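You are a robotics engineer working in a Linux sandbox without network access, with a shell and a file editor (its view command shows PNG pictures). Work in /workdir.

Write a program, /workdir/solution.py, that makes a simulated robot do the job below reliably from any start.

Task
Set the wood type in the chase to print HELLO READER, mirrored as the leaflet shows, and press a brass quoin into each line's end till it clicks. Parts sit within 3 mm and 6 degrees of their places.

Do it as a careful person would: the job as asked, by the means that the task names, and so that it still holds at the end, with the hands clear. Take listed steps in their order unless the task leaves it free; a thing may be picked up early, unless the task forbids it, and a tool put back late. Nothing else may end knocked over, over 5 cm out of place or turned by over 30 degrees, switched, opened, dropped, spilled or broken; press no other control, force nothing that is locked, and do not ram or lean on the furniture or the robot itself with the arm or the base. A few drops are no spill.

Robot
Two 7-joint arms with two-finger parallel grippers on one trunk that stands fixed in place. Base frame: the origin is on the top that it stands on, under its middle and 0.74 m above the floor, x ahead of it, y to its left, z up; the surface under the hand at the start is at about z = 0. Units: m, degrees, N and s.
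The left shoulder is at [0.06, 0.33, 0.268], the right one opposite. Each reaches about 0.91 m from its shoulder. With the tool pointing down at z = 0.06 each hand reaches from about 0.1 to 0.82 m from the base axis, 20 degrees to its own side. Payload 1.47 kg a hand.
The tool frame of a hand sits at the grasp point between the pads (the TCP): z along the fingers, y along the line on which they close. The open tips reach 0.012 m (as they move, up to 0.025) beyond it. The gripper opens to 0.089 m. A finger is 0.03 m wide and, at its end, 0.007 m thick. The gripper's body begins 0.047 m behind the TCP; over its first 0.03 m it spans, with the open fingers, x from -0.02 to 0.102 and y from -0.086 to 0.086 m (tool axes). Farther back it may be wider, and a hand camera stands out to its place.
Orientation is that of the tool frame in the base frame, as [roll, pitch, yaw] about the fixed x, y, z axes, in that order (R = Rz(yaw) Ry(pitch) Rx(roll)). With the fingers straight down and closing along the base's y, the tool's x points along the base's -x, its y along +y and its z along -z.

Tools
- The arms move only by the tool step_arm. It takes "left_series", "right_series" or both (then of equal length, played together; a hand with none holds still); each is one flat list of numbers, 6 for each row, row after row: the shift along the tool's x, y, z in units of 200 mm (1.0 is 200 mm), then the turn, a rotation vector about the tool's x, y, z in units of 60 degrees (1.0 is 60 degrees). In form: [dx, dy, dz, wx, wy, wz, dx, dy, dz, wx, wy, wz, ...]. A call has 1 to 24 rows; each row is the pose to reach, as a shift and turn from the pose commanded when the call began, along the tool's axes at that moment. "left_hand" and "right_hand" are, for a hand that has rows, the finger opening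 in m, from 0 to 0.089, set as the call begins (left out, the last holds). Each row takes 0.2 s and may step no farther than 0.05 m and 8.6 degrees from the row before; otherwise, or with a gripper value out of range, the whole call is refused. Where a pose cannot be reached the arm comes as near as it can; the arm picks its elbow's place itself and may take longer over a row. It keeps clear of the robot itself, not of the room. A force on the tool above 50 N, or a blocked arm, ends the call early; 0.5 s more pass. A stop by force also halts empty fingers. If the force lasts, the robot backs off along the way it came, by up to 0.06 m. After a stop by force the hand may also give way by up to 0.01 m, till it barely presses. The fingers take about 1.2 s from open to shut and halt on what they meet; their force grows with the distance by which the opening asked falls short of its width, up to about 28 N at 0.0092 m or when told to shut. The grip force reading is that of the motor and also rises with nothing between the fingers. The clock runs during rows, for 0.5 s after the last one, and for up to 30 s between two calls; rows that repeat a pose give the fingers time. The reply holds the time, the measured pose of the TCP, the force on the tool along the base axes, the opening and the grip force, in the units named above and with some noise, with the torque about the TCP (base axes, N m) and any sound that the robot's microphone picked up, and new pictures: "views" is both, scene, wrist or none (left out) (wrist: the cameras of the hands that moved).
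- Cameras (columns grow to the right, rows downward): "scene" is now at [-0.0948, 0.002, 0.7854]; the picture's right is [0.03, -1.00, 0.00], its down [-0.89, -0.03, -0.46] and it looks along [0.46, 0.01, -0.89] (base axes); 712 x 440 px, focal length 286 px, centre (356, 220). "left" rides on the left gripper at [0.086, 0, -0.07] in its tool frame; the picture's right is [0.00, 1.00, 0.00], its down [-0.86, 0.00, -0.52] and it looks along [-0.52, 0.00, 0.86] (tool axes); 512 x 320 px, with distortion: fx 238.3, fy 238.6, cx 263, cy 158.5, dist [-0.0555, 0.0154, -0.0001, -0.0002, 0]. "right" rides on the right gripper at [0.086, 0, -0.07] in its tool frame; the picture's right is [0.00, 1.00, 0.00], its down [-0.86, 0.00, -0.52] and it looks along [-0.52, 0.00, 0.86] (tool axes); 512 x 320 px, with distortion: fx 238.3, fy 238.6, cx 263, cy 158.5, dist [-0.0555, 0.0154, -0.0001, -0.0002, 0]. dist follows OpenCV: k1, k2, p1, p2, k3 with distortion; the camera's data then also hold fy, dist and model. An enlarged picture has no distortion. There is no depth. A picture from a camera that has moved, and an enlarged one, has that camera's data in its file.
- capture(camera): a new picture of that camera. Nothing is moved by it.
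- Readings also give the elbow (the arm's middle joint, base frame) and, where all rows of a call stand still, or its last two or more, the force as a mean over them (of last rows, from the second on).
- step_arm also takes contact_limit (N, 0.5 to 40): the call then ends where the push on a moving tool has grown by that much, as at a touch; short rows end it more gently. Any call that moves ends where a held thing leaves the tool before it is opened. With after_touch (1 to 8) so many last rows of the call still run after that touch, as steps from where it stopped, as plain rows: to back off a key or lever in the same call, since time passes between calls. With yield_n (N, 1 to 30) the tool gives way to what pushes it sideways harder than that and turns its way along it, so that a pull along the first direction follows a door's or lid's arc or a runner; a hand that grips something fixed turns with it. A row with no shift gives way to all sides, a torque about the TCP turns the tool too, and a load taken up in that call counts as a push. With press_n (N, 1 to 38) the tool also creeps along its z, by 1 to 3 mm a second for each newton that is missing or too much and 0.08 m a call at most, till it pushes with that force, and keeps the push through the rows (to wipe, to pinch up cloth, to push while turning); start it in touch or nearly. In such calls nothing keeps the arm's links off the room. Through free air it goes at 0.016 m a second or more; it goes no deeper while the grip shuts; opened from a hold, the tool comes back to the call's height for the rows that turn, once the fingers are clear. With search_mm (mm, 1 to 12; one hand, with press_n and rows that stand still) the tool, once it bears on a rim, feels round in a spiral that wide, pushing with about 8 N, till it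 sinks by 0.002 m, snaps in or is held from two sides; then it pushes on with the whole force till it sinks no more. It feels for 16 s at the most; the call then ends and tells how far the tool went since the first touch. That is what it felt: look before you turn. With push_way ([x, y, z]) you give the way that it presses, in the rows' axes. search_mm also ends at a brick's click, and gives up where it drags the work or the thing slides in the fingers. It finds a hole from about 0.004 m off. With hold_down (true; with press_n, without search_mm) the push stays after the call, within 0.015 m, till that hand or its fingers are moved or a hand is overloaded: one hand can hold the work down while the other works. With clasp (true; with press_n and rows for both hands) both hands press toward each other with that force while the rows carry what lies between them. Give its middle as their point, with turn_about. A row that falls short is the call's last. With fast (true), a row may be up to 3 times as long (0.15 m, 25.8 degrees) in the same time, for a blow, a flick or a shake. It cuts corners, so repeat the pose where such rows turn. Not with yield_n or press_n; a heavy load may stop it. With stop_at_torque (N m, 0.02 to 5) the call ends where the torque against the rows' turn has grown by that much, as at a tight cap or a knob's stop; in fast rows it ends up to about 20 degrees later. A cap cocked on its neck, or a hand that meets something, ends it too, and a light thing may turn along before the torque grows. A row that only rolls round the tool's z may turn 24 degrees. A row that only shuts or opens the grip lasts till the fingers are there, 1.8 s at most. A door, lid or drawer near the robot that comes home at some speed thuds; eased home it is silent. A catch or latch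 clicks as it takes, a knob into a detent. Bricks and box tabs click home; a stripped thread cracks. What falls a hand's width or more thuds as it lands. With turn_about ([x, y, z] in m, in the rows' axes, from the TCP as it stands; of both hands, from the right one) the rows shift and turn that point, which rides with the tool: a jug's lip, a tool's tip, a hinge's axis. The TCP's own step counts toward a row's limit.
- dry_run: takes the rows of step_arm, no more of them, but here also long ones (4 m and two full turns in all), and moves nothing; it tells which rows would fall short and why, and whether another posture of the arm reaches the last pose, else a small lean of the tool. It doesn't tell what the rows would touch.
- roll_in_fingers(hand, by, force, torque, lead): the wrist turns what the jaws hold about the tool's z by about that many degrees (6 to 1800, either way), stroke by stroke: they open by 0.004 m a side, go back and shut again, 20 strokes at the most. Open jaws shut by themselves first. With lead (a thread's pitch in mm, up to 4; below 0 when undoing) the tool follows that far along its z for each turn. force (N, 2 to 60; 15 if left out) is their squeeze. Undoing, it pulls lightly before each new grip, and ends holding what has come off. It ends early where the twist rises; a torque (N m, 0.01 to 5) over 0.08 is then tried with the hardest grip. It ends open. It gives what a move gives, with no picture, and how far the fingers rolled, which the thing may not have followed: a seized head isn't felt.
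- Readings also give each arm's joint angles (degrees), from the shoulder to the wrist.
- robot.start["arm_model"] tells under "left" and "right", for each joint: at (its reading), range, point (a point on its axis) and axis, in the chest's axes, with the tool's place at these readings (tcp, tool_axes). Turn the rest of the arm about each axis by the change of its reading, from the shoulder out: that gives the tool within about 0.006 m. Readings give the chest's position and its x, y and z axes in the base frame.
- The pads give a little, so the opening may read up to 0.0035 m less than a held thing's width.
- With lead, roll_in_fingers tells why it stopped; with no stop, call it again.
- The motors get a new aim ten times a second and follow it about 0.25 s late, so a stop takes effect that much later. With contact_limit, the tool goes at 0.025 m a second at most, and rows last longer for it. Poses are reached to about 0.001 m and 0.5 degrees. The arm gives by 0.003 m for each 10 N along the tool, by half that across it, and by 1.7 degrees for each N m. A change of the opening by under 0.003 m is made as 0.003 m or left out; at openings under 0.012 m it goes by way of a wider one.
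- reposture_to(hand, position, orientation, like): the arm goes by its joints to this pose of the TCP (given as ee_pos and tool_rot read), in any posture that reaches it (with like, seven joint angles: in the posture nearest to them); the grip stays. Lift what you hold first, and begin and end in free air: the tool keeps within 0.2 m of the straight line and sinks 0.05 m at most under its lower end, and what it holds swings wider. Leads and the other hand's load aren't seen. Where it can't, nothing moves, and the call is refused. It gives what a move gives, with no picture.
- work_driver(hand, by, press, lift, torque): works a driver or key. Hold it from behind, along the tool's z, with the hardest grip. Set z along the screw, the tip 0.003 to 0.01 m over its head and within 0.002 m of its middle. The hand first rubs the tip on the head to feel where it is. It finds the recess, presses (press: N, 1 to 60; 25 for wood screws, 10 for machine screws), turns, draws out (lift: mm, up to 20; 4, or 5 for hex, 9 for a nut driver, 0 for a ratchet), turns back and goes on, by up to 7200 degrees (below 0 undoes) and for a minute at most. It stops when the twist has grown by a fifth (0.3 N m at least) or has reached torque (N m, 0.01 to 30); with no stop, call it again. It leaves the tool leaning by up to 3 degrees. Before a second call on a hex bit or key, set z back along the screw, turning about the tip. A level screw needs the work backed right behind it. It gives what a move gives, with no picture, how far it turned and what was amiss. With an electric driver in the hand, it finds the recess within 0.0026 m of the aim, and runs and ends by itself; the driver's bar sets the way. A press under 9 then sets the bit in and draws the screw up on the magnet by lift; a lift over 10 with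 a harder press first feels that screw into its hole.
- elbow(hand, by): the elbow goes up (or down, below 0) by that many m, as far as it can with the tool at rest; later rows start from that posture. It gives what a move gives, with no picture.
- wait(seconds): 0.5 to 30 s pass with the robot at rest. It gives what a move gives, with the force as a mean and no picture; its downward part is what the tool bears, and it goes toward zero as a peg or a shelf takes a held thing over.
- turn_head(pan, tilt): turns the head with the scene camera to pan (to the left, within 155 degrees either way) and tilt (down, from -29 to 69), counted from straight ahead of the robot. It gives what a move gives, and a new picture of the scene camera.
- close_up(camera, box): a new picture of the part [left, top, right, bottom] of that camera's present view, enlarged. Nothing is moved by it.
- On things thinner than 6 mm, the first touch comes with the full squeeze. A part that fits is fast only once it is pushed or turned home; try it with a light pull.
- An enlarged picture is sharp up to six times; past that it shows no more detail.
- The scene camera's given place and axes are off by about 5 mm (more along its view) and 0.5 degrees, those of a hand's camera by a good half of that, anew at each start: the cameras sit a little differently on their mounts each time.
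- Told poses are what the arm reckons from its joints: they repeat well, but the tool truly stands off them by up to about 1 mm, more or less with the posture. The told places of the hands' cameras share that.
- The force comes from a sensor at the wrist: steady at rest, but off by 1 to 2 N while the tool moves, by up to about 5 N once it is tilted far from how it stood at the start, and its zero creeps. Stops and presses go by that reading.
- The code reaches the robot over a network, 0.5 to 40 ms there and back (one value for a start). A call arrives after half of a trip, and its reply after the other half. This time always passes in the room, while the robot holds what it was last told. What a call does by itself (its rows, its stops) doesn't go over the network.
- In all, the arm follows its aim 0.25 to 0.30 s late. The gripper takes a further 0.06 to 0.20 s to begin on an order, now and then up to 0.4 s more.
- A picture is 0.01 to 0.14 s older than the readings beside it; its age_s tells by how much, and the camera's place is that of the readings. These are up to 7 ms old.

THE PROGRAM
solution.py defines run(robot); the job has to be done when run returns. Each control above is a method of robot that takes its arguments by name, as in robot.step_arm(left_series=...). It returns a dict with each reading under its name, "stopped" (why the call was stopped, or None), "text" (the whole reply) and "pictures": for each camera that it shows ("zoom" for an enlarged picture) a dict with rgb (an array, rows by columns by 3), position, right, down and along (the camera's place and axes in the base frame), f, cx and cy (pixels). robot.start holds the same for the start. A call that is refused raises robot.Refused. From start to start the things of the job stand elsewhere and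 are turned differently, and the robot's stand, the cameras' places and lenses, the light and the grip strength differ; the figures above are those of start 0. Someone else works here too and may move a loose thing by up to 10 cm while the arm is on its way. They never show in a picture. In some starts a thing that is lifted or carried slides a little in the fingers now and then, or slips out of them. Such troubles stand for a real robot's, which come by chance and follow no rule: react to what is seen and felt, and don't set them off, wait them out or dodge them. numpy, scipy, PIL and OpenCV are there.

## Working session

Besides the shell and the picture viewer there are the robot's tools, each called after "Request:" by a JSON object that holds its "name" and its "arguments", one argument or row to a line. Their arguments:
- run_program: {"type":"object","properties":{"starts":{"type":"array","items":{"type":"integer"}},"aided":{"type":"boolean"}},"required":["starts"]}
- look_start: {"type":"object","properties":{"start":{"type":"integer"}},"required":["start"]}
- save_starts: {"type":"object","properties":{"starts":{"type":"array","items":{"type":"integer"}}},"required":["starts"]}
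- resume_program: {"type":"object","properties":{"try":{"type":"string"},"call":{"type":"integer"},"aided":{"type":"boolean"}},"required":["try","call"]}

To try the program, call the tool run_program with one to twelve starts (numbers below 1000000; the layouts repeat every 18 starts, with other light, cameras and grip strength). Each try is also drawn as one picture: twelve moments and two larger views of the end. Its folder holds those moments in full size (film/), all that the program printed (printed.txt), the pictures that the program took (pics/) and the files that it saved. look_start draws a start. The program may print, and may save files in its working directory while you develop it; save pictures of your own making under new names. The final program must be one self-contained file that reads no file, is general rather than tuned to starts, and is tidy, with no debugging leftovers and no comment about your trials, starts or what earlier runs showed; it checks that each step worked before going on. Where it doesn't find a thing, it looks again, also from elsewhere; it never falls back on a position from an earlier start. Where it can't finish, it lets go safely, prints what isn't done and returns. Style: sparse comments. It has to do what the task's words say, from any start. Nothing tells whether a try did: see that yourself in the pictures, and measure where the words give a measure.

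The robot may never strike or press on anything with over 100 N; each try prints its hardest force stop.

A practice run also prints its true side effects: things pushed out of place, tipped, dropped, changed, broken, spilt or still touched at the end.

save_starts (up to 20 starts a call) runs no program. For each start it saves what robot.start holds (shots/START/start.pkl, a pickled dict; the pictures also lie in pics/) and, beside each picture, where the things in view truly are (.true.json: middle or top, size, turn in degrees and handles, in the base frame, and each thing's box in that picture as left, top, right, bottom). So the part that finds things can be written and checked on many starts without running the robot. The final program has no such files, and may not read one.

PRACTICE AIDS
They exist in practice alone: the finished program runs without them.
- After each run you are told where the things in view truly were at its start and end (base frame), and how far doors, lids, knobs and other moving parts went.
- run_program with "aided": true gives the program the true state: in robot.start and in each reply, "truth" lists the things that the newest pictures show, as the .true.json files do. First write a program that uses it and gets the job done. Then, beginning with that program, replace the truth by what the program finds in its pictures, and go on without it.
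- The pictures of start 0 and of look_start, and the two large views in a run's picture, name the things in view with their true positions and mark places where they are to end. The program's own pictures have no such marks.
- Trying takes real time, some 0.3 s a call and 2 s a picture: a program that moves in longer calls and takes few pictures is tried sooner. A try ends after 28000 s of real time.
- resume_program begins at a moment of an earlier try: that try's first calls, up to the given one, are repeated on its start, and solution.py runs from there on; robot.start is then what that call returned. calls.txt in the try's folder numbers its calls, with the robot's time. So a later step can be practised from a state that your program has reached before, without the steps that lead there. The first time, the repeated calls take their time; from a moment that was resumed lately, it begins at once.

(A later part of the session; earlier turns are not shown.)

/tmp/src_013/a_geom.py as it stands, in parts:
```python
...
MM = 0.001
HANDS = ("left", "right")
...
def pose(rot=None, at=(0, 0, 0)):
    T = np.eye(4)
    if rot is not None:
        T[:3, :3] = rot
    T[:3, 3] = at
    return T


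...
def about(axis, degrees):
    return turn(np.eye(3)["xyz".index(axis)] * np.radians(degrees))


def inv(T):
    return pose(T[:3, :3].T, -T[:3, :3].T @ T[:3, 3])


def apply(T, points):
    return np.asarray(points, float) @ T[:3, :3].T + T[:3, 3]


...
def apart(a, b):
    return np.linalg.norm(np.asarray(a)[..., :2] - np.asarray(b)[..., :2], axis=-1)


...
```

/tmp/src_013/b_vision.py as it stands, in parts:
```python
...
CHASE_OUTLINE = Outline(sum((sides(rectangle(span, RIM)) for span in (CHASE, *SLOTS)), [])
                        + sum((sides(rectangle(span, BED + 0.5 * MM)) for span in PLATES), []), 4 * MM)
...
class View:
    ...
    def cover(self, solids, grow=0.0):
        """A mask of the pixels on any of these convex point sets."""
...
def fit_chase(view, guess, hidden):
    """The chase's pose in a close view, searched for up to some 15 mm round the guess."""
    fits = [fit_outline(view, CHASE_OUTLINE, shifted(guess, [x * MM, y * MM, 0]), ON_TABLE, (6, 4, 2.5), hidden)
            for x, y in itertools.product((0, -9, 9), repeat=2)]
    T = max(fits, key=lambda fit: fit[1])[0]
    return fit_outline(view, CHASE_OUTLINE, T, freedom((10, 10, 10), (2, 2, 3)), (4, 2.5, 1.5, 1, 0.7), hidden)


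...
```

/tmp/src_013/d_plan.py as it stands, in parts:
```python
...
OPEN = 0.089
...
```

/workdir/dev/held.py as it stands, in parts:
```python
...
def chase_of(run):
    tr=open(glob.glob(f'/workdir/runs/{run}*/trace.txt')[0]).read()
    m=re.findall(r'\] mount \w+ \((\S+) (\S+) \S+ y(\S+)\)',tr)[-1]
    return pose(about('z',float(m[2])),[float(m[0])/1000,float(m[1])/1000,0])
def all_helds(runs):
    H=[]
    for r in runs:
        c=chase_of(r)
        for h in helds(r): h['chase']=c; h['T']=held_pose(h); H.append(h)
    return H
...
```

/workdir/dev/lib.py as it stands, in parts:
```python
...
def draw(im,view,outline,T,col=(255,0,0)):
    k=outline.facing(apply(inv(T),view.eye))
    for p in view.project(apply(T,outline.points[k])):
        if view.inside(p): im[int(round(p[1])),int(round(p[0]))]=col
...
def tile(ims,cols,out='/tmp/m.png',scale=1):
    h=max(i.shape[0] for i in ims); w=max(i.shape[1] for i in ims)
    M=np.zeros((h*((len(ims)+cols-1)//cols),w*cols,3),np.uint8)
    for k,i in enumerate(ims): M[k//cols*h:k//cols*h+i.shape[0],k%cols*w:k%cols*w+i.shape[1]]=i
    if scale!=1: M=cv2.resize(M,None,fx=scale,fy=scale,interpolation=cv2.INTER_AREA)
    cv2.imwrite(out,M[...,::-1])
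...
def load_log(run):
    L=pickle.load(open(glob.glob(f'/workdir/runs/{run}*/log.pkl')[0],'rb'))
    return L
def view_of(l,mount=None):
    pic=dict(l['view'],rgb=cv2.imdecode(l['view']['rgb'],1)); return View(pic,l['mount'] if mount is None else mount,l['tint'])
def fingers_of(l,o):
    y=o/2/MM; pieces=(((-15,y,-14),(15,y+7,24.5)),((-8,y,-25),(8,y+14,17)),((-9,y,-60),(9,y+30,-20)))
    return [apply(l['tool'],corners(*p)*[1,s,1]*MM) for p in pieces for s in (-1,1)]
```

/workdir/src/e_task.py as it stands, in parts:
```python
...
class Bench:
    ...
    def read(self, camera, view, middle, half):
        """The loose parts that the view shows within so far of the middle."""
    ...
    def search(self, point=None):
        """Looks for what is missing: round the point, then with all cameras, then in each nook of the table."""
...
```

View /tmp/m.png

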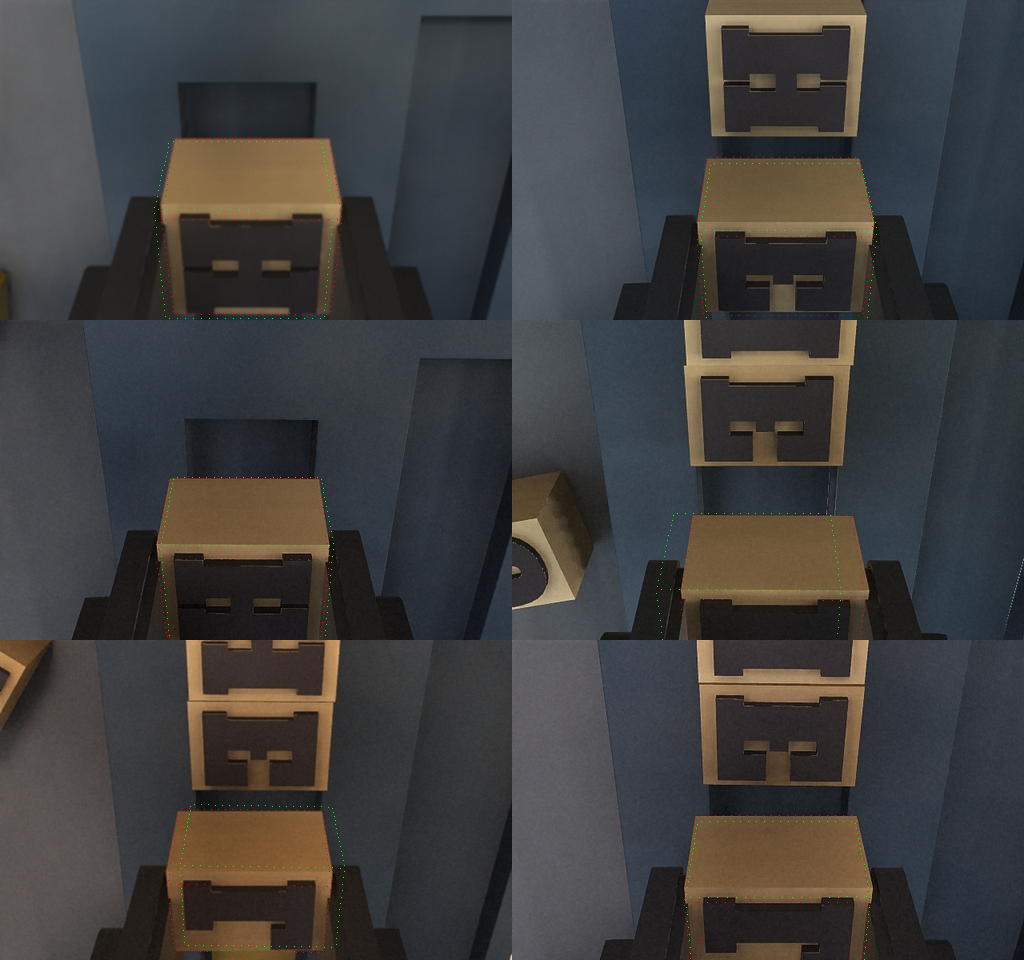

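```bash
cd /workdir/dev; cat > h2.py <<'EOF'
from held import *
runs=['014_start%d'%s for s in range(109,121)]
H=all_helds(runs); print(len(H))
print(H[0]['l']['truth'][0])
for h in H:
    c=min([t for t in h['l']['truth']],key=lambda t:np.linalg.norm(np.array(t['centre'])-h['T'][:3,3]))
    d=apply(inv(h['T']),c['centre'])*1000; h['d']=d; h['c']=c
    if np.abs(d).max()>1.7: print(h['run'][-3:],h['kind'],h['p'],d,c.get('yaw'),c.get('size'),h['line'][-28:],[x.split('] ',1)[1][:40] for x in h['rest'] if 'insert' in x or 'placed' in x or 'TROU' in x][:4])
D=np.array([h['d'] for h in H]); print(np.median(D,0),D.std(0))
EOF
python h2.py; cd ..; grep -h "insert\|touch\|press\|heard\|placed the quoin" runs/014_start*/trace.txt | grep -v "insert \[0. 0. 0.\] -\?0\.[0-9]" | cut -c1-100 | head -120
```

```text
173
{'name': 'letter h block', 'centre': [0.345, -0.028, 0.049], 'size': [0.026, 0.03, 0.023], 'yaw': 90.0, 'tilt': 1, 'foot_top_z': [0.037, 0.061]}
109 L 34 [1.84 0.3  0.42] -90.0 [0.02, 0.03, 0.023] [ 0.7 -0.1  0. ] 1.575 0.764 ['insert [0. 0. 0.] 0.200 [0.  0.  0.7] Tr', 'placed the L of HELLO (-1.9 -0.1 0.0 y-0']
109 A 57 [-0.15 -0.5  -1.81] -90.0 [0.027, 0.03, 0.023] d [2.1 0.1 0. ] 10.966 0.551 ['TROUBLE it slid in the fingers']
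109 E 65 [-2.14 -0.07 -0.11] -90.0 [0.021, 0.03, 0.023] [-1.1  0.   0. ] 1.939 0.824 ['insert [0. 0. 0.] -0.100 [0.2 0.4 1.2] T', 'placed the E of READER (-0.6 -0.2 0.0 y0']
110 L 33 [3.05 0.55 0.16] -44.0 [0.02, 0.03, 0.023] [-0.6  2.1  0. ] 7.619 0.587 ['TROUBLE it slid in the fingers']
110 L 35 [3.59 0.61 0.78] -44.0 [0.02, 0.03, 0.023] [-1.7  2.3  0. ] 8.297 0.663 ['TROUBLE it slid in the fingers']
110 L 37 [ 3.16  0.93 -0.06] -44.0 [0.02, 0.03, 0.023] [-1.1  2.   0. ] 5.612 0.601 ['insert [0. 0. 0.] 21.900 [1.  0.1 1.2] T', 'insert [-1.5  0.   0. ] 0.300 [0.8 0.2 0', 'placed the L of HELLO (-3.7 0.1 0.0 y0.6', 'TROUBLE it does not sit right']
110 L 41 [3.18 1.04 0.19] -44.0 [0.02, 0.03, 0.023] [-1.   2.2  0. ] 6.092 0.626 ['TROUBLE it slid in the fingers']
110 L 43 [ 3.3   1.25 -3.47] -44.0 [0.02, 0.03, 0.023] ld [1.3 2.4 0. ] 0.216 0.640 ['insert [0. 0. 0.] 27.000 [0.8 0.4 0.3] T', 'insert [-1.5  0.   0. ] 26.900 [ 0.7  0.', 'insert [1.5 0.  0. ] 26.400 [-0.1  0.   ', 'insert [-3.  0.  0.] 26.200 [1.1 0.1 0.5']
110 L 45 [ 2.53  1.37 -1.28] -44.0 [0.02, 0.03, 0.023] [-0.5  2.4 -0. ] 2.674 0.568 ['insert [0. 0. 0.] 25.100 [0.7 0.2 0. ] T', 'insert [-1.5  0.   0. ] 25.100 [ 1.   0.', 'insert [1.5 0.  0. ] 25.000 [0.8 0.  0.7', 'insert [-3.  0.  0.] 25.000 [0.7 0.3 0.1']
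110 L 47 [3.4  0.15 0.8 ] -44.0 [0.02, 0.03, 0.023] [-0.8  2.2  0. ] 6.315 0.598 ['TROUBLE it slid in the fingers']
110 L 49 [3.72 0.56 1.15] -44.0 [0.02, 0.03, 0.023] [-1.8  2.1  0. ] 7.367 0.643 ['TROUBLE it slid in the fingers']
110 L 51 [ 3.77  0.76 -0.12] -44.0 [0.02, 0.03, 0.023] ld [0.  2.5 0. ] 9.041 0.635 ['TROUBLE it slid in the fingers']
112 E 27 [-2.06  0.26  0.61] -91.0 [0.021, 0.03, 0.023] [-1.  -1.4  0. ] 2.191 0.813 ['insert [0. 0. 0.] 0.100 [-0.3  0.1  0.2]', 'placed the E of HELLO (0.6 0.4 0.0 y-0.2']
112 O 39 [-1.8   0.39  0.5 ] -90.0 [0.024, 0.03, 0.023] ld [1.4 1.5 0. ] 4.507 0.752 ['insert [0. 0. 0.] -0.600 [-0.2  0.1  0. ', 'placed the O of HELLO (-1.6 -1.1 0.0 y-0']
112 quoin 43 [-2.06  0.87  1.18] 90.0 [0.016, 0.03, 0.02] [ 0.3 -1.5 -0. ] 5.109 0.708 ['insert [0. 0. 0.] -0.400 [-0.3 -0.5  0.5', 'placed the quoin of HELLO (1.9 -0.2 0.0 ']
112 R 46 [3.37 1.22 0.14] -91.0 [0.024, 0.03, 0.023] [ 2.6 -1.3  0. ] 1.749 0.745 ['insert [0. 0. 0.] 0.200 [0.2 0.  0.2] Tr', 'placed the R of READER (-0.4 0.4 0.0 y-1']
112 A 52 [-3.05  0.38  0.5 ] -91.0 [0.027, 0.03, 0.023] [-2.5 -1.2  0. ] 1.947 0.790 ['insert [0. 0. 0.] -0.300 [-0.3 -0.1  0.5', 'placed the A of READER (-1.2 0.5 0.0 y-0']
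112 E 58 [-2.52  1.01  0.61] -90.0 [0.021, 0.03, 0.023] [-2.  -1.5  0. ] 2.011 0.803 ['insert [0. 0. 0.] -0.700 [-0.2  0.8  0.3', 'placed the E of READER (0.1 -0.1 0.0 y-0']
113 H 28 [ 1.89 -0.35 -0.18] -90.0 [0.026, 0.03, 0.023] [ 1.  -1.1 -0. ] 6.957 0.686 ['TROUBLE it slid in the fingers']
113 H 31 [-2.16  0.25 -0.09] 90.0 [0.026, 0.03, 0.023] [-1.4 -1.6  0. ] 6.721 0.608 ['TROUBLE it slid in the fingers']
113 H 33 [-2.1  -0.26  0.1 ] 90.0 [0.026, 0.03, 0.023] [-1.  -1.5  0. ] 7.346 0.606 ['TROUBLE it slid in the fingers']
113 H 35 [-2.63 -0.    0.09] 90.0 [0.026, 0.03, 0.023] [-1.6 -1.7  0. ] 6.929 0.610 ['TROUBLE it slid in the fingers']
114 E 58 [ 2.26  0.26 -0.02] -90.0 [0.021, 0.03, 0.023] [-0.2  1.7  0. ] 5.365 0.728 ['insert [0. 0. 0.] 9.600 [0.9 0.1 0.3] Tr', 'insert [0.  0.7 0. ] -0.100 [-0.1 -0.3  ', 'placed the E of HELLO (0.2 2.9 0.0 y-0.0']
114 quoin 71 [-2.11  0.55  0.12] 90.0 [0.016, 0.03, 0.02] [ 1.5 -1.9 -0. ] 4.758 0.618 ['insert [0. 0. 0.] 9.100 [ 0.6 -0.3 -0.8]', 'insert [0.  0.7 0. ] 1.000 [ 0.6 -2.1 -1', 'placed the quoin of HELLO (1.5 1.6 0.0 y']
114 R 74 [ 2.36  0.4  -0.11] -90.0 [0.024, 0.03, 0.023] ld [3.1 2.  0. ] 1.763 0.806 ['TROUBLE it slid in the fingers']
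114 R 114 [ 1.92 -0.09  1.17] -91.0 [0.024, 0.03, 0.023] [-0.4 -0.9  0. ] 8.138 0.711 ['TROUBLE it slid in the fingers']
114 R 154 [ 2.2  -0.23  0.2 ] -91.0 [0.024, 0.03, 0.023] [ 0.1 -1.   0. ] 7.354 0.728 ['TROUBLE it slid in the fingers']
114 R 234 [ 1.85 -0.5   0.51] -90.0 [0.024, 0.03, 0.023] [-0.7 -1.4  0. ] 7.732 0.696 ['TROUBLE it slid in the fingers']
114 R 274 [ 3.17 -0.96 -0.15] -90.0 [0.024, 0.03, 0.023] [ 0.7 -1.3  0. ] 7.569 0.712 ['TROUBLE it slid in the fingers']
114 R 354 [ 2.62 -0.95  0.37] -90.0 [0.024, 0.03, 0.023] [-0.4 -0.8  0. ] 7.488 0.732 ['TROUBLE it slid in the fingers']
114 E 396 [ 2.96 -0.72 -1.46] -90.0 [0.021, 0.03, 0.023] [ 1.9 -0.9  0. ] 5.249 0.502 ['insert [0. 0. 0.] 1.400 [-0.3  0.   0.6]', 'placed the E of READER (-0.5 0.7 0.0 y0.']
114 A 399 [3.01 0.47 0.36] -90.0 [0.027, 0.03, 0.023] [ 1.8 -1.   0. ] 0.761 0.755 ['insert [0. 0. 0.] 0.000 [0.  0.3 0.8] Tr', 'placed the A of READER (-0.3 0.1 0.0 y0.', 'TROUBLE none is in sight']
115 H 28 [-2.8   0.24 -0.  ] -90.0 [0.026, 0.03, 0.023] ld [0.6 1.1 0. ] 6.576 0.640 ['TROUBLE it slid in the fingers']
115 H 30 [-2.71 -0.09  0.31] -90.0 [0.026, 0.03, 0.023] ld [0.4 0.9 0. ] 6.924 0.665 ['TROUBLE it slid in the fingers']
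115 H 32 [-2.05  0.52 -0.59] -90.0 [0.026, 0.03, 0.023] ld [0.5 0.8 0. ] 6.844 0.637 ['TROUBLE it slid in the fingers']
115 E 76 [-1.93  0.42 -0.33] -90.0 [0.021, 0.03, 0.023] ld [0.6 0.3 0. ] 0.987 0.659 ['insert [0. 0. 0.] -0.100 [-0.1  0.2  0.9', 'placed the E of HELLO (0.4 -1.0 0.0 y0.2']
115 L 79 [-1.83 -0.24  0.17] -90.0 [0.02, 0.03, 0.023] ld [0.8 0.1 0. ] 1.706 0.669 ['insert [0. 0. 0.] 0.100 [-0.1  0.3  0.8]', 'placed the L of HELLO (0.5 -1.0 0.0 y-0.']
116 E 73 [1.74 0.01 0.82] -90.0 [0.021, 0.03, 0.023]  1.1 -0.7 -0. ] 12.042 0.541 ['TROUBLE it slid in the fingers']
116 E 77 [ 2.1  -0.16  0.3 ] -89.0 [0.021, 0.03, 0.023] ld [1.8 0.1 0. ] 4.986 0.638 ['insert [0. 0. 0.] 21.400 [ 0.3 -0.3 -0.2', 'insert [-1.5  0.   0. ] -0.100 [-0.5 -0.', 'placed the E of READER (-0.3 -0.5 0.0 y0']
117 L 30 [ 2.44  0.44 -0.08] -90.0 [0.02, 0.03, 0.023] ld [1.2 0.2 0. ] 1.506 0.851 ['insert [0. 0. 0.] -0.100 [ 0.5 -0.6  0.7', 'placed the L of HELLO (-0.8 -1.4 0.0 y-0']
117 O 36 [-1.84  0.11 -0.92] -90.0 [0.024, 0.03, 0.023] [ 1.  -0.6  0. ] 5.830 0.580 ['insert [0. 0. 0.] 0.900 [0.1 0.  0.7] Tr', 'placed the O of HELLO (0.0 -0.5 0.0 y0.6']
117 D 53 [1.94 0.27 0.01] -90.0 [0.025, 0.03, 0.023] [ 1.2 -0.3  0. ] 1.434 0.817 ['insert [0. 0. 0.] 0.300 [-0.3 -0.1  1.3]', 'placed the D of READER (-1.5 -0.3 0.0 y-']
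117 quoin 68 [ 2.34 -0.3   0.27] 90.0 [0.016, 0.03, 0.02] [ 2.7 -0.2  0. ] 2.240 0.839 ['insert [0. 0. 0.] 20.900 [0.2 0.1 0.5] T', 'insert [-1.5  0.   0. ] 0.700 [0.3 1.6 1', 'placed the quoin of READER (-1.1 -0.2 0.']
118 E 75 [ 2.05 -0.27 -0.52] -90.0 [0.021, 0.03, 0.023] ld [1.1 0.7 0. ] 4.605 0.684 ['insert [0. 0. 0.] 0.400 [0.5 0.3 0.2] Tr', 'placed the E of READER (-0.6 -0.3 0.0 y0']
118 D 81 [ 1.85 -0.3  -0.31] -90.0 [0.025, 0.03, 0.023] ld [1.1 0.9 0. ] 6.621 0.702 ['TROUBLE it slid in the fingers']
120 H 31 [-1.84 -0.11  0.39] 90.0 [0.026, 0.03, 0.023] ld [0.  1.4 0. ] 6.750 0.706 ['TROUBLE it slid in the fingers']
120 E 36 [-0.5   0.55 -3.13] -90.0 [0.021, 0.03, 0.023] ld [1.3 1.5 0. ] 4.629 0.611 ['insert [0. 0. 0.] 3.400 [-0.2  0.2  1.4]', 'placed the E of HELLO (-0.6 -0.5 0.0 y-0']
120 L 42 [-2.14  0.6   0.09] -90.0 [0.02, 0.03, 0.023] [-0.7  1.5  0. ] 1.052 0.793 ['insert [0. 0. 0.] 0.000 [-0.4  0.7  0.3]', 'placed the L of HELLO (-0.8 -0.5 0.0 y-0']
120 A 66 [-2.34 -0.2  -0.5 ] -90.0 [0.027, 0.03, 0.023] ld [0.4 0.8 0. ] 1.453 0.771 ['insert [0. 0. 0.] 0.300 [-0.3  0.5  0.3]', 'placed the A of READER (-0.2 0.0 0.0 y-0']
120 D 69 [ 2.55  0.21 -2.09] -90.0 [0.025, 0.03, 0.023] ld [2.5 1.1 0. ] 3.928 0.640 ['insert [0. 0. 0.] 1.900 [-0.2  0.8  0.9]', 'placed the D of READER (-0.7 0.4 0.0 y0.']
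[-0.03  0.1   0.17] [1.51 0.48 0.68]
[215 p32 t137] insert [0. 0. 0.] 2.600 [-0.2  0.   1.2] True
[393 p49 t303] insert [0. 0. 0.] 1.100 [0.5 0.7 1.3] True
[398 p49 t309] touch 1.000 [0.  0.5 1.4] False
[400 p49 t310] press 12 0.800 [-0.5 -2.  10.7] False
[402 p49 t312]   heard snap
[402 p49 t312] press 20 -0.400 [-3.1 -8.  20.6] True
[405 p50 t314] placed the quoin of HELLO (0.9 -0.2 0.0 y0.1) 0.645 True
[705 p78 t571] insert [0. 0. 0.] 20.700 [0.4 0.3 0.8] True
[709 p78 t574] insert [-1.5  0.   0. ] 1.300 [0.5 0.5 1.8] True
[712 p78 t579] touch 1.300 [0.4 0.  1.2] False
[714 p78 t581] press 12 1.100 [-0.6 -4.1 11.3] False
[716 p78 t582] press 20 1.000 [-2.2 -6.3 19.5] False
[718 p78 t584] press 28 0.900 [ -4.8 -10.4  28.4] False
[721 p78 t586]   heard snap
[721 p78 t586] press 38 0.100 [ -7.3 -15.6  36.6] True
[722 p79 t588] placed the quoin of READER (0.8 0.0 0.0 y-0.0) 0.610 True
[405 p38 t268] insert [0. 0. 0.] 21.900 [1.  0.1 1.2] True
[409 p38 t271] insert [-1.5  0.   0. ] 0.300 [0.8 0.2 0.5] True
[446 p44 t303] insert [0. 0. 0.] 27.000 [0.8 0.4 0.3] True
[448 p44 t305] insert [-1.5  0.   0. ] 26.900 [ 0.7  0.  -0.4] True
[451 p44 t307] insert [1.5 0.  0. ] 26.400 [-0.1  0.   0.8] True
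[454 p44 t309] insert [-3.  0.  0.] 26.200 [1.1 0.1 0.5] True
[457 p44 t311] insert [3. 0. 0.] 26.200 [1.2 0.2 0.5] True
[477 p46 t328] insert [0. 0. 0.] 25.100 [0.7 0.2 0. ] True
[480 p46 t330] insert [-1.5  0.   0. ] 25.100 [ 1.   0.2 -0.2] True
[482 p46 t332] insert [1.5 0.  0. ] 25.000 [0.8 0.  0.7] True
[485 p46 t334] insert [-3.  0.  0.] 25.000 [0.7 0.3 0.1] True
[488 p46 t336] insert [3. 0. 0.] 25.000 [0.8 0.  0.3] True
[167 p25 t86] insert [0. 0. 0.] 8.800 [-0.1  0.1 -0.1] True
[169 p25 t88] insert [0.  0.7 0. ] -0.200 [-1.  -0.3  0.2] True
[330 p44 t229] touch -0.000 [-0.2  0.1  0.4] False
[332 p44 t230] press 12 -0.200 [-3.5 -1.6 10.7] False
[335 p44 t232] press 20 -0.500 [-6.7 -4.4 19.7] False
[337 p44 t234]   heard snap
[337 p44 t234] press 28 -1.400 [-10.   -8.3  27.4] True
[338 p45 t235] placed the quoin of HELLO (1.9 -0.2 0.0 y-0.5) 0.745 True
[628 p73 t491] insert [0. 0. 0.] 2.000 [ 0.6  0.  -0.7] True
[632 p73 t496] touch 1.700 [0.6 0.7 1. ] False
[635 p73 t498] press 12 1.400 [-1.9  2.5 12.2] False
[637 p73 t500] press 20 1.400 [-3.7  5.  18.6] False
[639 p73 t502]   heard snap
[639 p73 t502] press 28 0.200 [-7.3  9.5 28.3] True
[641 p74 t503] placed the quoin of READER (-0.1 0.9 0.0 y0.9) 0.743 True
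[307 p56 t193] insert [0. 0. 0.] 9.700 [ 0.5 -0.5  0.6] True
[310 p56 t196] insert [0.  0.7 0. ] -0.300 [0.3 0.  0.4] True
[332 p59 t216] insert [0. 0. 0.] 9.600 [0.9 0.1 0.3] True
[335 p59 t219] insert [0.  0.7 0. ] -0.100 [-0.1 -0.3  0.7] True
[440 p72 t318] insert [0. 0. 0.] 9.100 [ 0.6 -0.3 -0.8] True
[443 p72 t321] insert [0.  0.7 0. ] 1.000 [ 0.6 -2.1 -1.5] True
[448 p72 t326] touch 1.100 [1.  0.  0.3] False
[450 p72 t328] press 12 0.700 [-1.3 -3.6 12.3] False
[453 p72 t330] press 20 0.600 [-3.4 -7.8 20. ] False
[455 p72 t332]   heard snap
[455 p72 t332] press 28 -0.400 [ -6.5 -13.3  28.4] True
[457 p73 t333] placed the quoin of HELLO (1.5 1.6 0.0 y0.1) 0.827 True
[1216 p397 t1052] insert [0. 0. 0.] 1.400 [-0.3  0.   0.6] True
[450 p54 t339] touch 0.400 [-0.1  0.1  1.8] False
[453 p54 t341] press 12 0.200 [-6.2  3.9 14.5] False
[455 p54 t343]   heard snap
[455 p54 t343] press 20 -0.600 [-1.1  0.9  2.4] True
[457 p55 t344] placed the quoin of HELLO (1.3 -0.6 0.0 y-1.7) 0.988 True
[704 p78 t566] insert [0. 0. 0.] 21.400 [ 0.3 -0.3 -0.2] True
[707 p78 t569] insert [-1.5  0.   0. ] -0.100 [-0.5 -0.6  0.6] True
[738 p84 t601] insert [0. 0. 0.] 10.300 [ 0.5 -0.3 -0.1] True
[740 p84 t604] insert [0.  0.7 0. ] 10.300 [ 0.4 -0.6  0.3] True
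[743 p84 t606] insert [ 0.  -0.7  0. ] 0.400 [ 0.9 -0.1  0.6] True
[340 p41 t235] touch 0.900 [ 0.  -0.3  0.6] False
[342 p41 t237] press 12 0.900 [-2.5 -2.9 10.5] False
[344 p41 t239] press 20 0.700 [-4.6 -6.8 19.8] False
[346 p41 t240] press 28 0.500 [ -6.3 -10.2  28.4] False
[349 p41 t242]   heard snap
[349 p41 t242] press 38 -0.500 [ -8.2 -14.7  37.6] True
[351 p42 t244] placed the quoin of HELLO (1.2 -0.3 0.0 y-0.2) 0.586 True
[654 p69 t508] insert [0. 0. 0.] 20.900 [0.2 0.1 0.5] True
[659 p69 t510] insert [-1.5  0.   0. ] 0.700 [0.3 1.6 1.1] True
[662 p69 t515] touch 0.600 [ 0.2 -0.1  0.6] False
[664 p69 t517] press 12 0.400 [-2.6 -3.9 12.5] False
[666 p69 t519] press 20 0.200 [-4.4 -7.2 20.6] False
[668 p69 t521]   heard snap
[668 p69 t521] press 28 -0.500 [ -6.3 -11.1  27.9] True
[670 p70 t522] placed the quoin of READER (-1.1 -0.2 0.0 y-0.2) 0.690 True
[484 p58 t360] insert [0. 0. 0.] 1.800 [-0.6  1.6  0.8] True
[489 p58 t365] touch 0.900 [0.2 0.5 0.5] False
[492 p58 t366] press 12 0.700 [-3.9  2.3 11.5] False
[494 p58 t368] press 20 0.600 [-6.1  3.9 17.5] False
[497 p58 t370] press 28 0.300 [-9.4  7.1 26.6] False
[499 p58 t372]   heard snap
[499 p58 t372] press 38 -0.400 [-14.3  13.6  40.1] True
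[501 p59 t373] placed the quoin of HELLO (-0.4 0.2 0.0 y-0.4) 0.982 True
[795 p87 t648] insert [0. 0. 0.] 9.800 [ 0.3  0.2 -0.2] True
[797 p87 t650] insert [0.  0.7 0. ] 9.900 [0.5 0.  0.4] True
[800 p87 t652] insert [ 0.  -0.7  0. ] 9.600 [1.  0.2 0.1] True
[802 p87 t654] insert [0.  1.4 0. ] 9.500 [0.4 0.2 0. ] True
[804 p87 t656] insert [ 0.  -1.4  0. ] 8.500 [-0.1  0.2 -0.6] True
[807 p87 t658] insert [0.  2.1 0. ] 9.400 [ 0.8  0.1 -0.1] True
[810 p87 t660] insert [ 0.  -2.1  0. ] -0.400 [0.4 0.2 0.7] True
[927 p97 t784] insert [0. 0. 0.] 1.000 [-0.2  0.   0.9] True
[930 p97 t789] touch 0.700 [-0.1  0.1  1.6] False
[932 p97 t790] press 12 0.400 [-2.  -4.3 12.6] False
[933 p97 t792] press 20 0.200 [-3.4 -7.9 20.1] False
[935 p97 t794]   heard snap
[935 p97 t794] press 28 -0.600 [ -4.8 -12.7  29.4] True
[936 p98 t796] placed the quoin of READER (1.2 -0.2 0.0 y-0.1) 0.667 True
[246 p37 t149] insert [0. 0. 0.] 3.400 [-0.2  0.2  1.4] True
[448 p58 t344] touch 0.800 [-0.2  0.7  1.1] False
[451 p58 t346] press 12 0.600 [-2.4 -0.2 10.7] False
[453 p58 t348] press 20 0.500 [-6.  -0.8 19.5] False
[456 p58 t350] press 28 0.300 [-8.9 -1.9 28.3] False
[458 p58 t351]   heard snap
[458 p58 t351] press 38 -0.600 [-15.   -2.4  38.2] True
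[460 p59 t352] placed the quoin of HELLO (0.3 0.1 0.0 y-0.2) 0.731 True
[576 p70 t457] insert [0. 0. 0.] 1.900 [-0.2  0.8  0.9] True
[675 p81 t548] touch 0.400 [-0.1  0.5  1. ] False
[677 p81 t550] press 12 0.200 [-3.7  0.3 11.9] False
[679 p81 t551] press 20 0.100 [-6.8 -0.5 20. ] False
[681 p81 t553]   heard snap
[681 p81 t553] press 28 -0.800 [-10.7  -2.8  28. ] True
[683 p82 t555] placed the quoin of READER (1.3 -0.3 0.0 y0.2) 0.582 True
```

```bash
cd /workdir/dev; cat > hov.py <<'EOF'
from held import *
def hovers(run):
    L=load_log(run); tr=open(glob.glob(f'/workdir/runs/{run}*/trace.txt')[0]).read().splitlines(); out=[]
    for l in tr:
        if '] hover' in l:
            p=int(re.search(r' p(\d+)',l).group(1))-1
            for k,sc,x,y,z in re.findall(r'(\w)(\d\.\d+)\((\S+?),(\S+?),(\S+?)\)',l):
                at=np.array([x,y,z],float)/1000
                c=min(L[p]['truth'],key=lambda t:np.linalg.norm(np.array(t['centre'])-at))
                out.append(dict(l=L[p],p=p,k=k,score=float(sc),at=at,c=c))
    return out
if __name__=='__main__':
  for s in range(109,121):
    H=hovers('014_start%d'%s)
    for hand in HANDS:
        E=np.array([(h['at']-h['c']['centre'])@h['l']['tool'][:3,:3]*1000 for h in H if h['l']['camera']==hand and h['k']!='q' and apart(h['at'],h['l']['tool'][:3,3])<0.025 and h['l']['tool'][2,2]<-0.99])
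        if len(E): print(s,hand,len(E),E.mean(0)[:2],E.std(0)[:2])
    print('   ',[ (t['name'],t['centre'],t['yaw']) for t in load_log('014_start%d'%s)[5]['truth'] if 'chase' in t['name']][:1], chase_of('014_start%d'%s)[:2,3]*1000)
EOF
python hov.py; grep -h "calibration view\|mount" ../runs/014_start{109,110,114,116}/trace.txt | cut -c1-130
```

```text
[45 p5 t30] calibration view left (326.6 41.9 110.6 y89.9) (317.9 20.0 -0.4 y-90.0) 0.909
[50 p6 t34] calibration view left (308.8 29.4 216.2 y-0.1) (316.6 20.4 -0.5 y-89.9) 0.774
[54 p7 t38] calibration view left (325.1 18.9 110.6 y-90.1) (317.0 20.9 -0.7 y-90.0) 0.802
[54 p7 t38] mount left (317.5 20.3 0.0 y-89.7) [-1.   1.2 -0.6] [ 6.2  3.3 -5.2] 0.155
[65 p8 t47] calibration view right (316.3 8.6 110.1 y-89.7) (320.7 31.6 -4.0 y-90.1) 0.626
[70 p9 t51] calibration view right (301.0 18.7 215.8 y0.3) (317.8 21.6 -4.3 y-90.2) 0.788
[76 p10 t55] calibration view right (318.8 32.1 110.1 y90.3) (315.7 17.3 -2.7 y-90.1) 0.833
[76 p10 t55] mount right (318.8 24.0 0.0 y-92.2) [ 9.7 -9.3 -4.8] [-26.5 -36.3  27.1] 0.893
[81 p11 t59] calibration view right (321.9 21.0 138.8 y170.3) (318.9 16.9 -4.1 y-90.1) 0.839
[81 p11 t59] mount right (318.8 24.0 0.0 y-92.2) [ 9.7 -9.3 -4.8] [-26.5 -36.3  27.1] 0.893
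[81 p11 t59] mount right (315.8 21.9 0.0 y-92.2) [ 13.3 -16.2  -4.1] [-57.6 -39.6  30.3] 1.576
[81 p11 t59] mount right (316.9 23.6 0.0 y-87.1) [-6.5 -5.6 -5.9] [-10.3  47.6 -40.2] 1.499
[81 p11 t59] mount right (318.1 19.3 0.0 y-90.0) [ 2.8 -0.4 -3.8] [-1.9 -1.8 -2.4] 0.201
[91 p12 t67] scene mount (320.1 29.0 10.5 y-89.9) 0.796 [2.6 4.8 7. ] [-1.2  8.5 -0.7]
[63 p5 t36] calibration view left (270.5 -99.3 110.4 y134.8) (282.2 -115.4 0.0 y-44.8) 0.767
[73 p6 t46] calibration view left (268.6 -118.0 216.6 y44.8) (279.8 -113.7 -1.6 y-44.8) 0.788
[78 p7 t50] calibration view left (290.0 -116.5 110.4 y-45.2) (282.5 -112.0 -0.0 y-44.8) 0.789
[78 p7 t50] mount left (282.3 -113.7 0.0 y-44.5) [ 0.6  0.5 -0.7] [ 6.6  3.8 -3.2] 0.156
[86 p8 t58] calibration view right (292.3 -121.7 110.2 y-44.5) (280.8 -111.2 -5.4 y-45.0) 0.573
[92 p9 t62] calibration view right (270.3 -123.8 216.3 y45.5) (278.3 -113.2 -8.8 y-44.9) 0.805
[98 p10 t65] calibration view right (272.3 -105.7 110.2 y135.5) (283.5 -117.8 -6.2 y-44.8) 0.824
[98 p10 t65] mount right (282.1 -114.4 0.0 y-43.8) [-1.3  2.5 -6.7] [ 10.5  14.3 -15.2] 0.458
[104 p11 t71] scene mount (281.5 -108.2 -2.2 y-45.3) 0.821 [ 7.6 -3.3  0.7] [ -2.3  -0.4 -24.6]
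[59 p5 t32] calibration view left (319.5 129.5 110.4 y89.6) (316.0 119.8 -2.5 y-90.0) 0.854
[65 p6 t36] calibration view left (302.1 118.4 215.9 y-0.4) (316.1 122.1 -3.3 y-90.0) 0.813
[70 p7 t40] calibration view left (319.1 107.2 110.4 y-90.4) (317.8 122.2 -2.5 y-90.0) 0.864
[70 p7 t40] mount left (316.9 121.0 0.0 y-89.8) [ 0.7  1.7 -2.6] [ 7.   1.2 -3.9] 0.122
[79 p8 t49] calibration view right (316.1 109.7 109.7 y-89.8) (310.8 129.7 -2.8 y-91.1) 0.426
[85 p9 t53] calibration view right (300.2 120.1 215.2 y0.2) (314.3 119.0 7.4 y-90.2) 0.823
[91 p10 t57] calibration view right (317.7 132.2 109.7 y90.2) (321.2 133.6 1.8 y-90.1) 0.442
[97 p11 t61] calibration view right (321.5 121.0 138.3 y170.2) (318.2 121.9 7.9 y-90.3) 0.870
[105 p12 t69] calibration view right (335.3 101.5 135.3 y-44.8) (315.4 121.3 5.9 y-89.9) 0.731
[105 p12 t69] mount right (316.6 121.4 0.0 y-90.4) [ 2.8 -4.9  6.3] [ -5.6 -16.    0.2] 0.420
[110 p13 t73] scene mount (312.0 115.4 13.2 y-90.2) 0.786 [-5.6  3.4 13.2] [ 2.3  1.2 -0.6]
[68 p5 t33] calibration view left (325.4 88.7 110.6 y89.7) (320.6 71.7 4.7 y-90.1) 0.839
[75 p6 t37] calibration view left (307.6 76.0 216.3 y-0.3) (318.3 67.0 4.6 y-90.2) 0.781
[80 p7 t41] calibration view left (323.2 65.0 110.6 y-90.3) (315.0 69.5 4.2 y-90.0) 0.763
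[80 p7 t41] mount left (317.8 70.6 0.0 y-90.5) [-1.6 -3.6  4.4] [-11.6  -6.3   3.7] 0.268
[88 p8 t49] calibration view right (316.7 57.7 109.8 y-90.5) (315.1 70.5 0.6 y-89.8) 0.847
[94 p9 t53] calibration view right (302.5 69.8 216.0 y-0.5) (317.2 66.1 -0.8 y-90.0) 0.768
[98 p10 t57] calibration view right (318.9 83.5 109.8 y89.5) (322.3 68.3 0.5 y-89.8) 0.810
[98 p10 t57] mount right (318.7 69.5 0.0 y-89.6) [-3.6 -0.6 -0.1] [ 2.6  0.3 -6.1] 0.194
[104 p11 t62] scene mount (320.9 75.9 5.9 y-90.1) 0.822 [1.8 4.6 2.9] [ -1.    5.4 -11.4]Traceback (most recent call last):
  File "/workdir/dev/hov.py", line 14, in <module>
    H=hovers('014_start%d'%s)
  File "/workdir/dev/hov.py", line 9, in hovers
    c=min(L[p]['truth'],key=lambda t:np.linalg.norm(np.array(t['centre'])-at))
ValueError: min() iterable argument is empty
```

```bash
cd /workdir/dev; sed -i "s/c=min(L\[p\]\['truth'\],/if not L[p]['truth']: continue\n                c=min(L[p]['truth'],/" hov.py; sed -i '$d' hov.py; cat >> hov.py <<'EOF'
    HH=all_helds(['014_start%d'%s])
    for hand in HANDS:
        E=np.array([(h['T'][:3,3]-min(h['l']['truth'],key=lambda t:np.linalg.norm(np.array(t['centre'])-h['T'][:3,3]))['centre'])@h['l']['tool'][:3,:3]*1000 for h in HH if h['l']['camera']==hand])
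        if len(E): print('      held told-true',hand,len(E),E.mean(0),E.std(0))
EOF
python hov.py
```

```text
109 left 7 [-1.35 -0.03] [0.57 0.29]
109 right 7 [ 0.52 -1.06] [1.19 0.88]
      held told-true left 6 [-0.53  0.24 -0.42] [1.14 0.37 0.6 ]
      held told-true right 9 [ 0.45  0.05 -0.26] [1.06 0.43 0.68]
110 left 1 [-0.79  0.41] [0. 0.]
110 right 11 [-3.47 -0.84] [1.43 1.01]
      held told-true left 1 [-0.65  0.58  0.01] [0. 0. 0.]
      held told-true right 10 [-3.11  0.68 -0.14] [0.66 0.49 1.28]
111 left 11 [-0.57  0.26] [0.55 0.57]
      held told-true left 11 [-0.68 -0.07  0.25] [0.61 0.27 0.42]
112 right 13 [0.57 0.29] [1.81 1.42]
      held told-true left 1 [ 0.34 -0.37 -0.15] [0. 0. 0.]
      held told-true right 14 [ 0.67 -0.09  0.29] [1.62 0.82 0.45]
113 right 9 [-1.18 -0.11] [0.31 1.12]
      held told-true right 7 [-1.53 -0.15  0.14] [0.83 0.24 0.53]
114 left 10 [-0.93 -0.31] [0.86 0.45]
114 right 9 [1.16 2.84] [0.6 1.2]
      held told-true left 10 [-1.92 -0.32  0.13] [1.31 0.5  0.64]
      held told-true right 7 [ 1.16 -0.04  0.39] [1.03 0.35 0.4 ]
115 left 3 [-0.82  0.78] [0.94 0.78]
115 right 9 [-1.88 -0.18] [0.88 0.89]
      held told-true left 2 [-1.88 -0.09 -0.08] [0.05 0.33 0.25]
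      held told-true right 7 [-1.56 -0.15  0.02] [0.98 0.21 0.51]
116 left 12 [0.55 0.09] [0.63 0.56]
116 right 20 [0.34 0.01] [0.62 0.45]
      held told-true left 10 [0.77 0.23 0.33] [0.44 0.38 0.39]
      held told-true right 20 [ 0.54 -0.14  0.37] [0.78 0.38 0.42]
117 left 5 [-0.52 -0.21] [1.03 0.95]
117 right 7 [-0.71 -0.47] [0.68 0.98]
      held told-true left 5 [-0.95  0.15  0.11] [1.06 0.42 0.3 ]
      held told-true right 8 [-0.99 -0.    0.04] [0.83 0.34 0.58]
118 left 26 [-0.32 -0.07] [0.65 0.96]
118 right 2 [-0.04 -0.6 ] [0.34 0.48]
      held told-true left 26 [-0.44 -0.07  0.15] [0.78 0.46 0.57]
      held told-true right 3 [0.02 0.24 0.33] [0.98 0.57 0.54]
119 left 2 [-1.1   0.08] [0.03 0.11]
      held told-true left 1 [-1.01 -0.1  -0.29] [0. 0. 0.]
120 left 4 [-0.8  -0.23] [1.2  0.87]
120 right 12 [-0.66  0.93] [0.98 0.97]
      held told-true left 4 [-1.26  0.14 -0.7 ] [1.47 0.1  0.82]
      held told-true right 11 [-0.29  0.09 -0.22] [1.01 0.43 1.03]
```

```bash
cd /workdir/dev; cat > cal.py <<'EOF'
from held import *
def cals(run):
    L=load_log(run); tr=open(glob.glob(f'/workdir/runs/{run}*/trace.txt')[0]).read().splitlines(); out=[]
    guess=None
    for l in tr:
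        m=re.search(r'\] (?:chase \w+ \[.*\]|mount \w+) \((\S+) (\S+) \S+ y(\S+)\)',l)
        if m and (' chase ' in l or float(l.split()[-1])<0.7): guess=pose(about('z',float(m[3])),[float(m[1])/1000,float(m[2])/1000,0])
        if 'calibration view' in l:
            p=int(re.search(r' p(\d+)',l).group(1))-1
            out.append(dict(l=L[p],guess=guess,line=l,run=run))
    return out
if __name__=='__main__':
    ims=[]
    for r,k in ((109,3),(110,3),(114,3),(114,5),(110,4),(116,0)):
        c=cals('014_start%d'%r)[k]; v=view_of(c['l']); im=v.rgb.astype(np.uint8).copy()
        T,share=fit_chase(v,c['guess'],v.cover(fingers_of(c['l'],OPEN),2*MM)); print(r,T[:3,3]*1000,share)
        draw(im,v,CHASE_OUTLINE,T,(255,0,0)); ims.append(im)
    tile(ims,2,scale=1.3)
EOF
python cal.py
```

```text
109 [320.7   31.57  -3.97] 0.625576376847642
110 [ 281.13 -111.51   -5.29] 0.5397791062893369
114 [310.66 114.11  -0.72] 0.3498171632355255
114 [321.21 133.55   1.88] 0.43933786018879184
110 [ 278.28 -113.22   -8.79] 0.8054551411052786
116 [320.62  71.67   4.72] 0.8382080009320917
```

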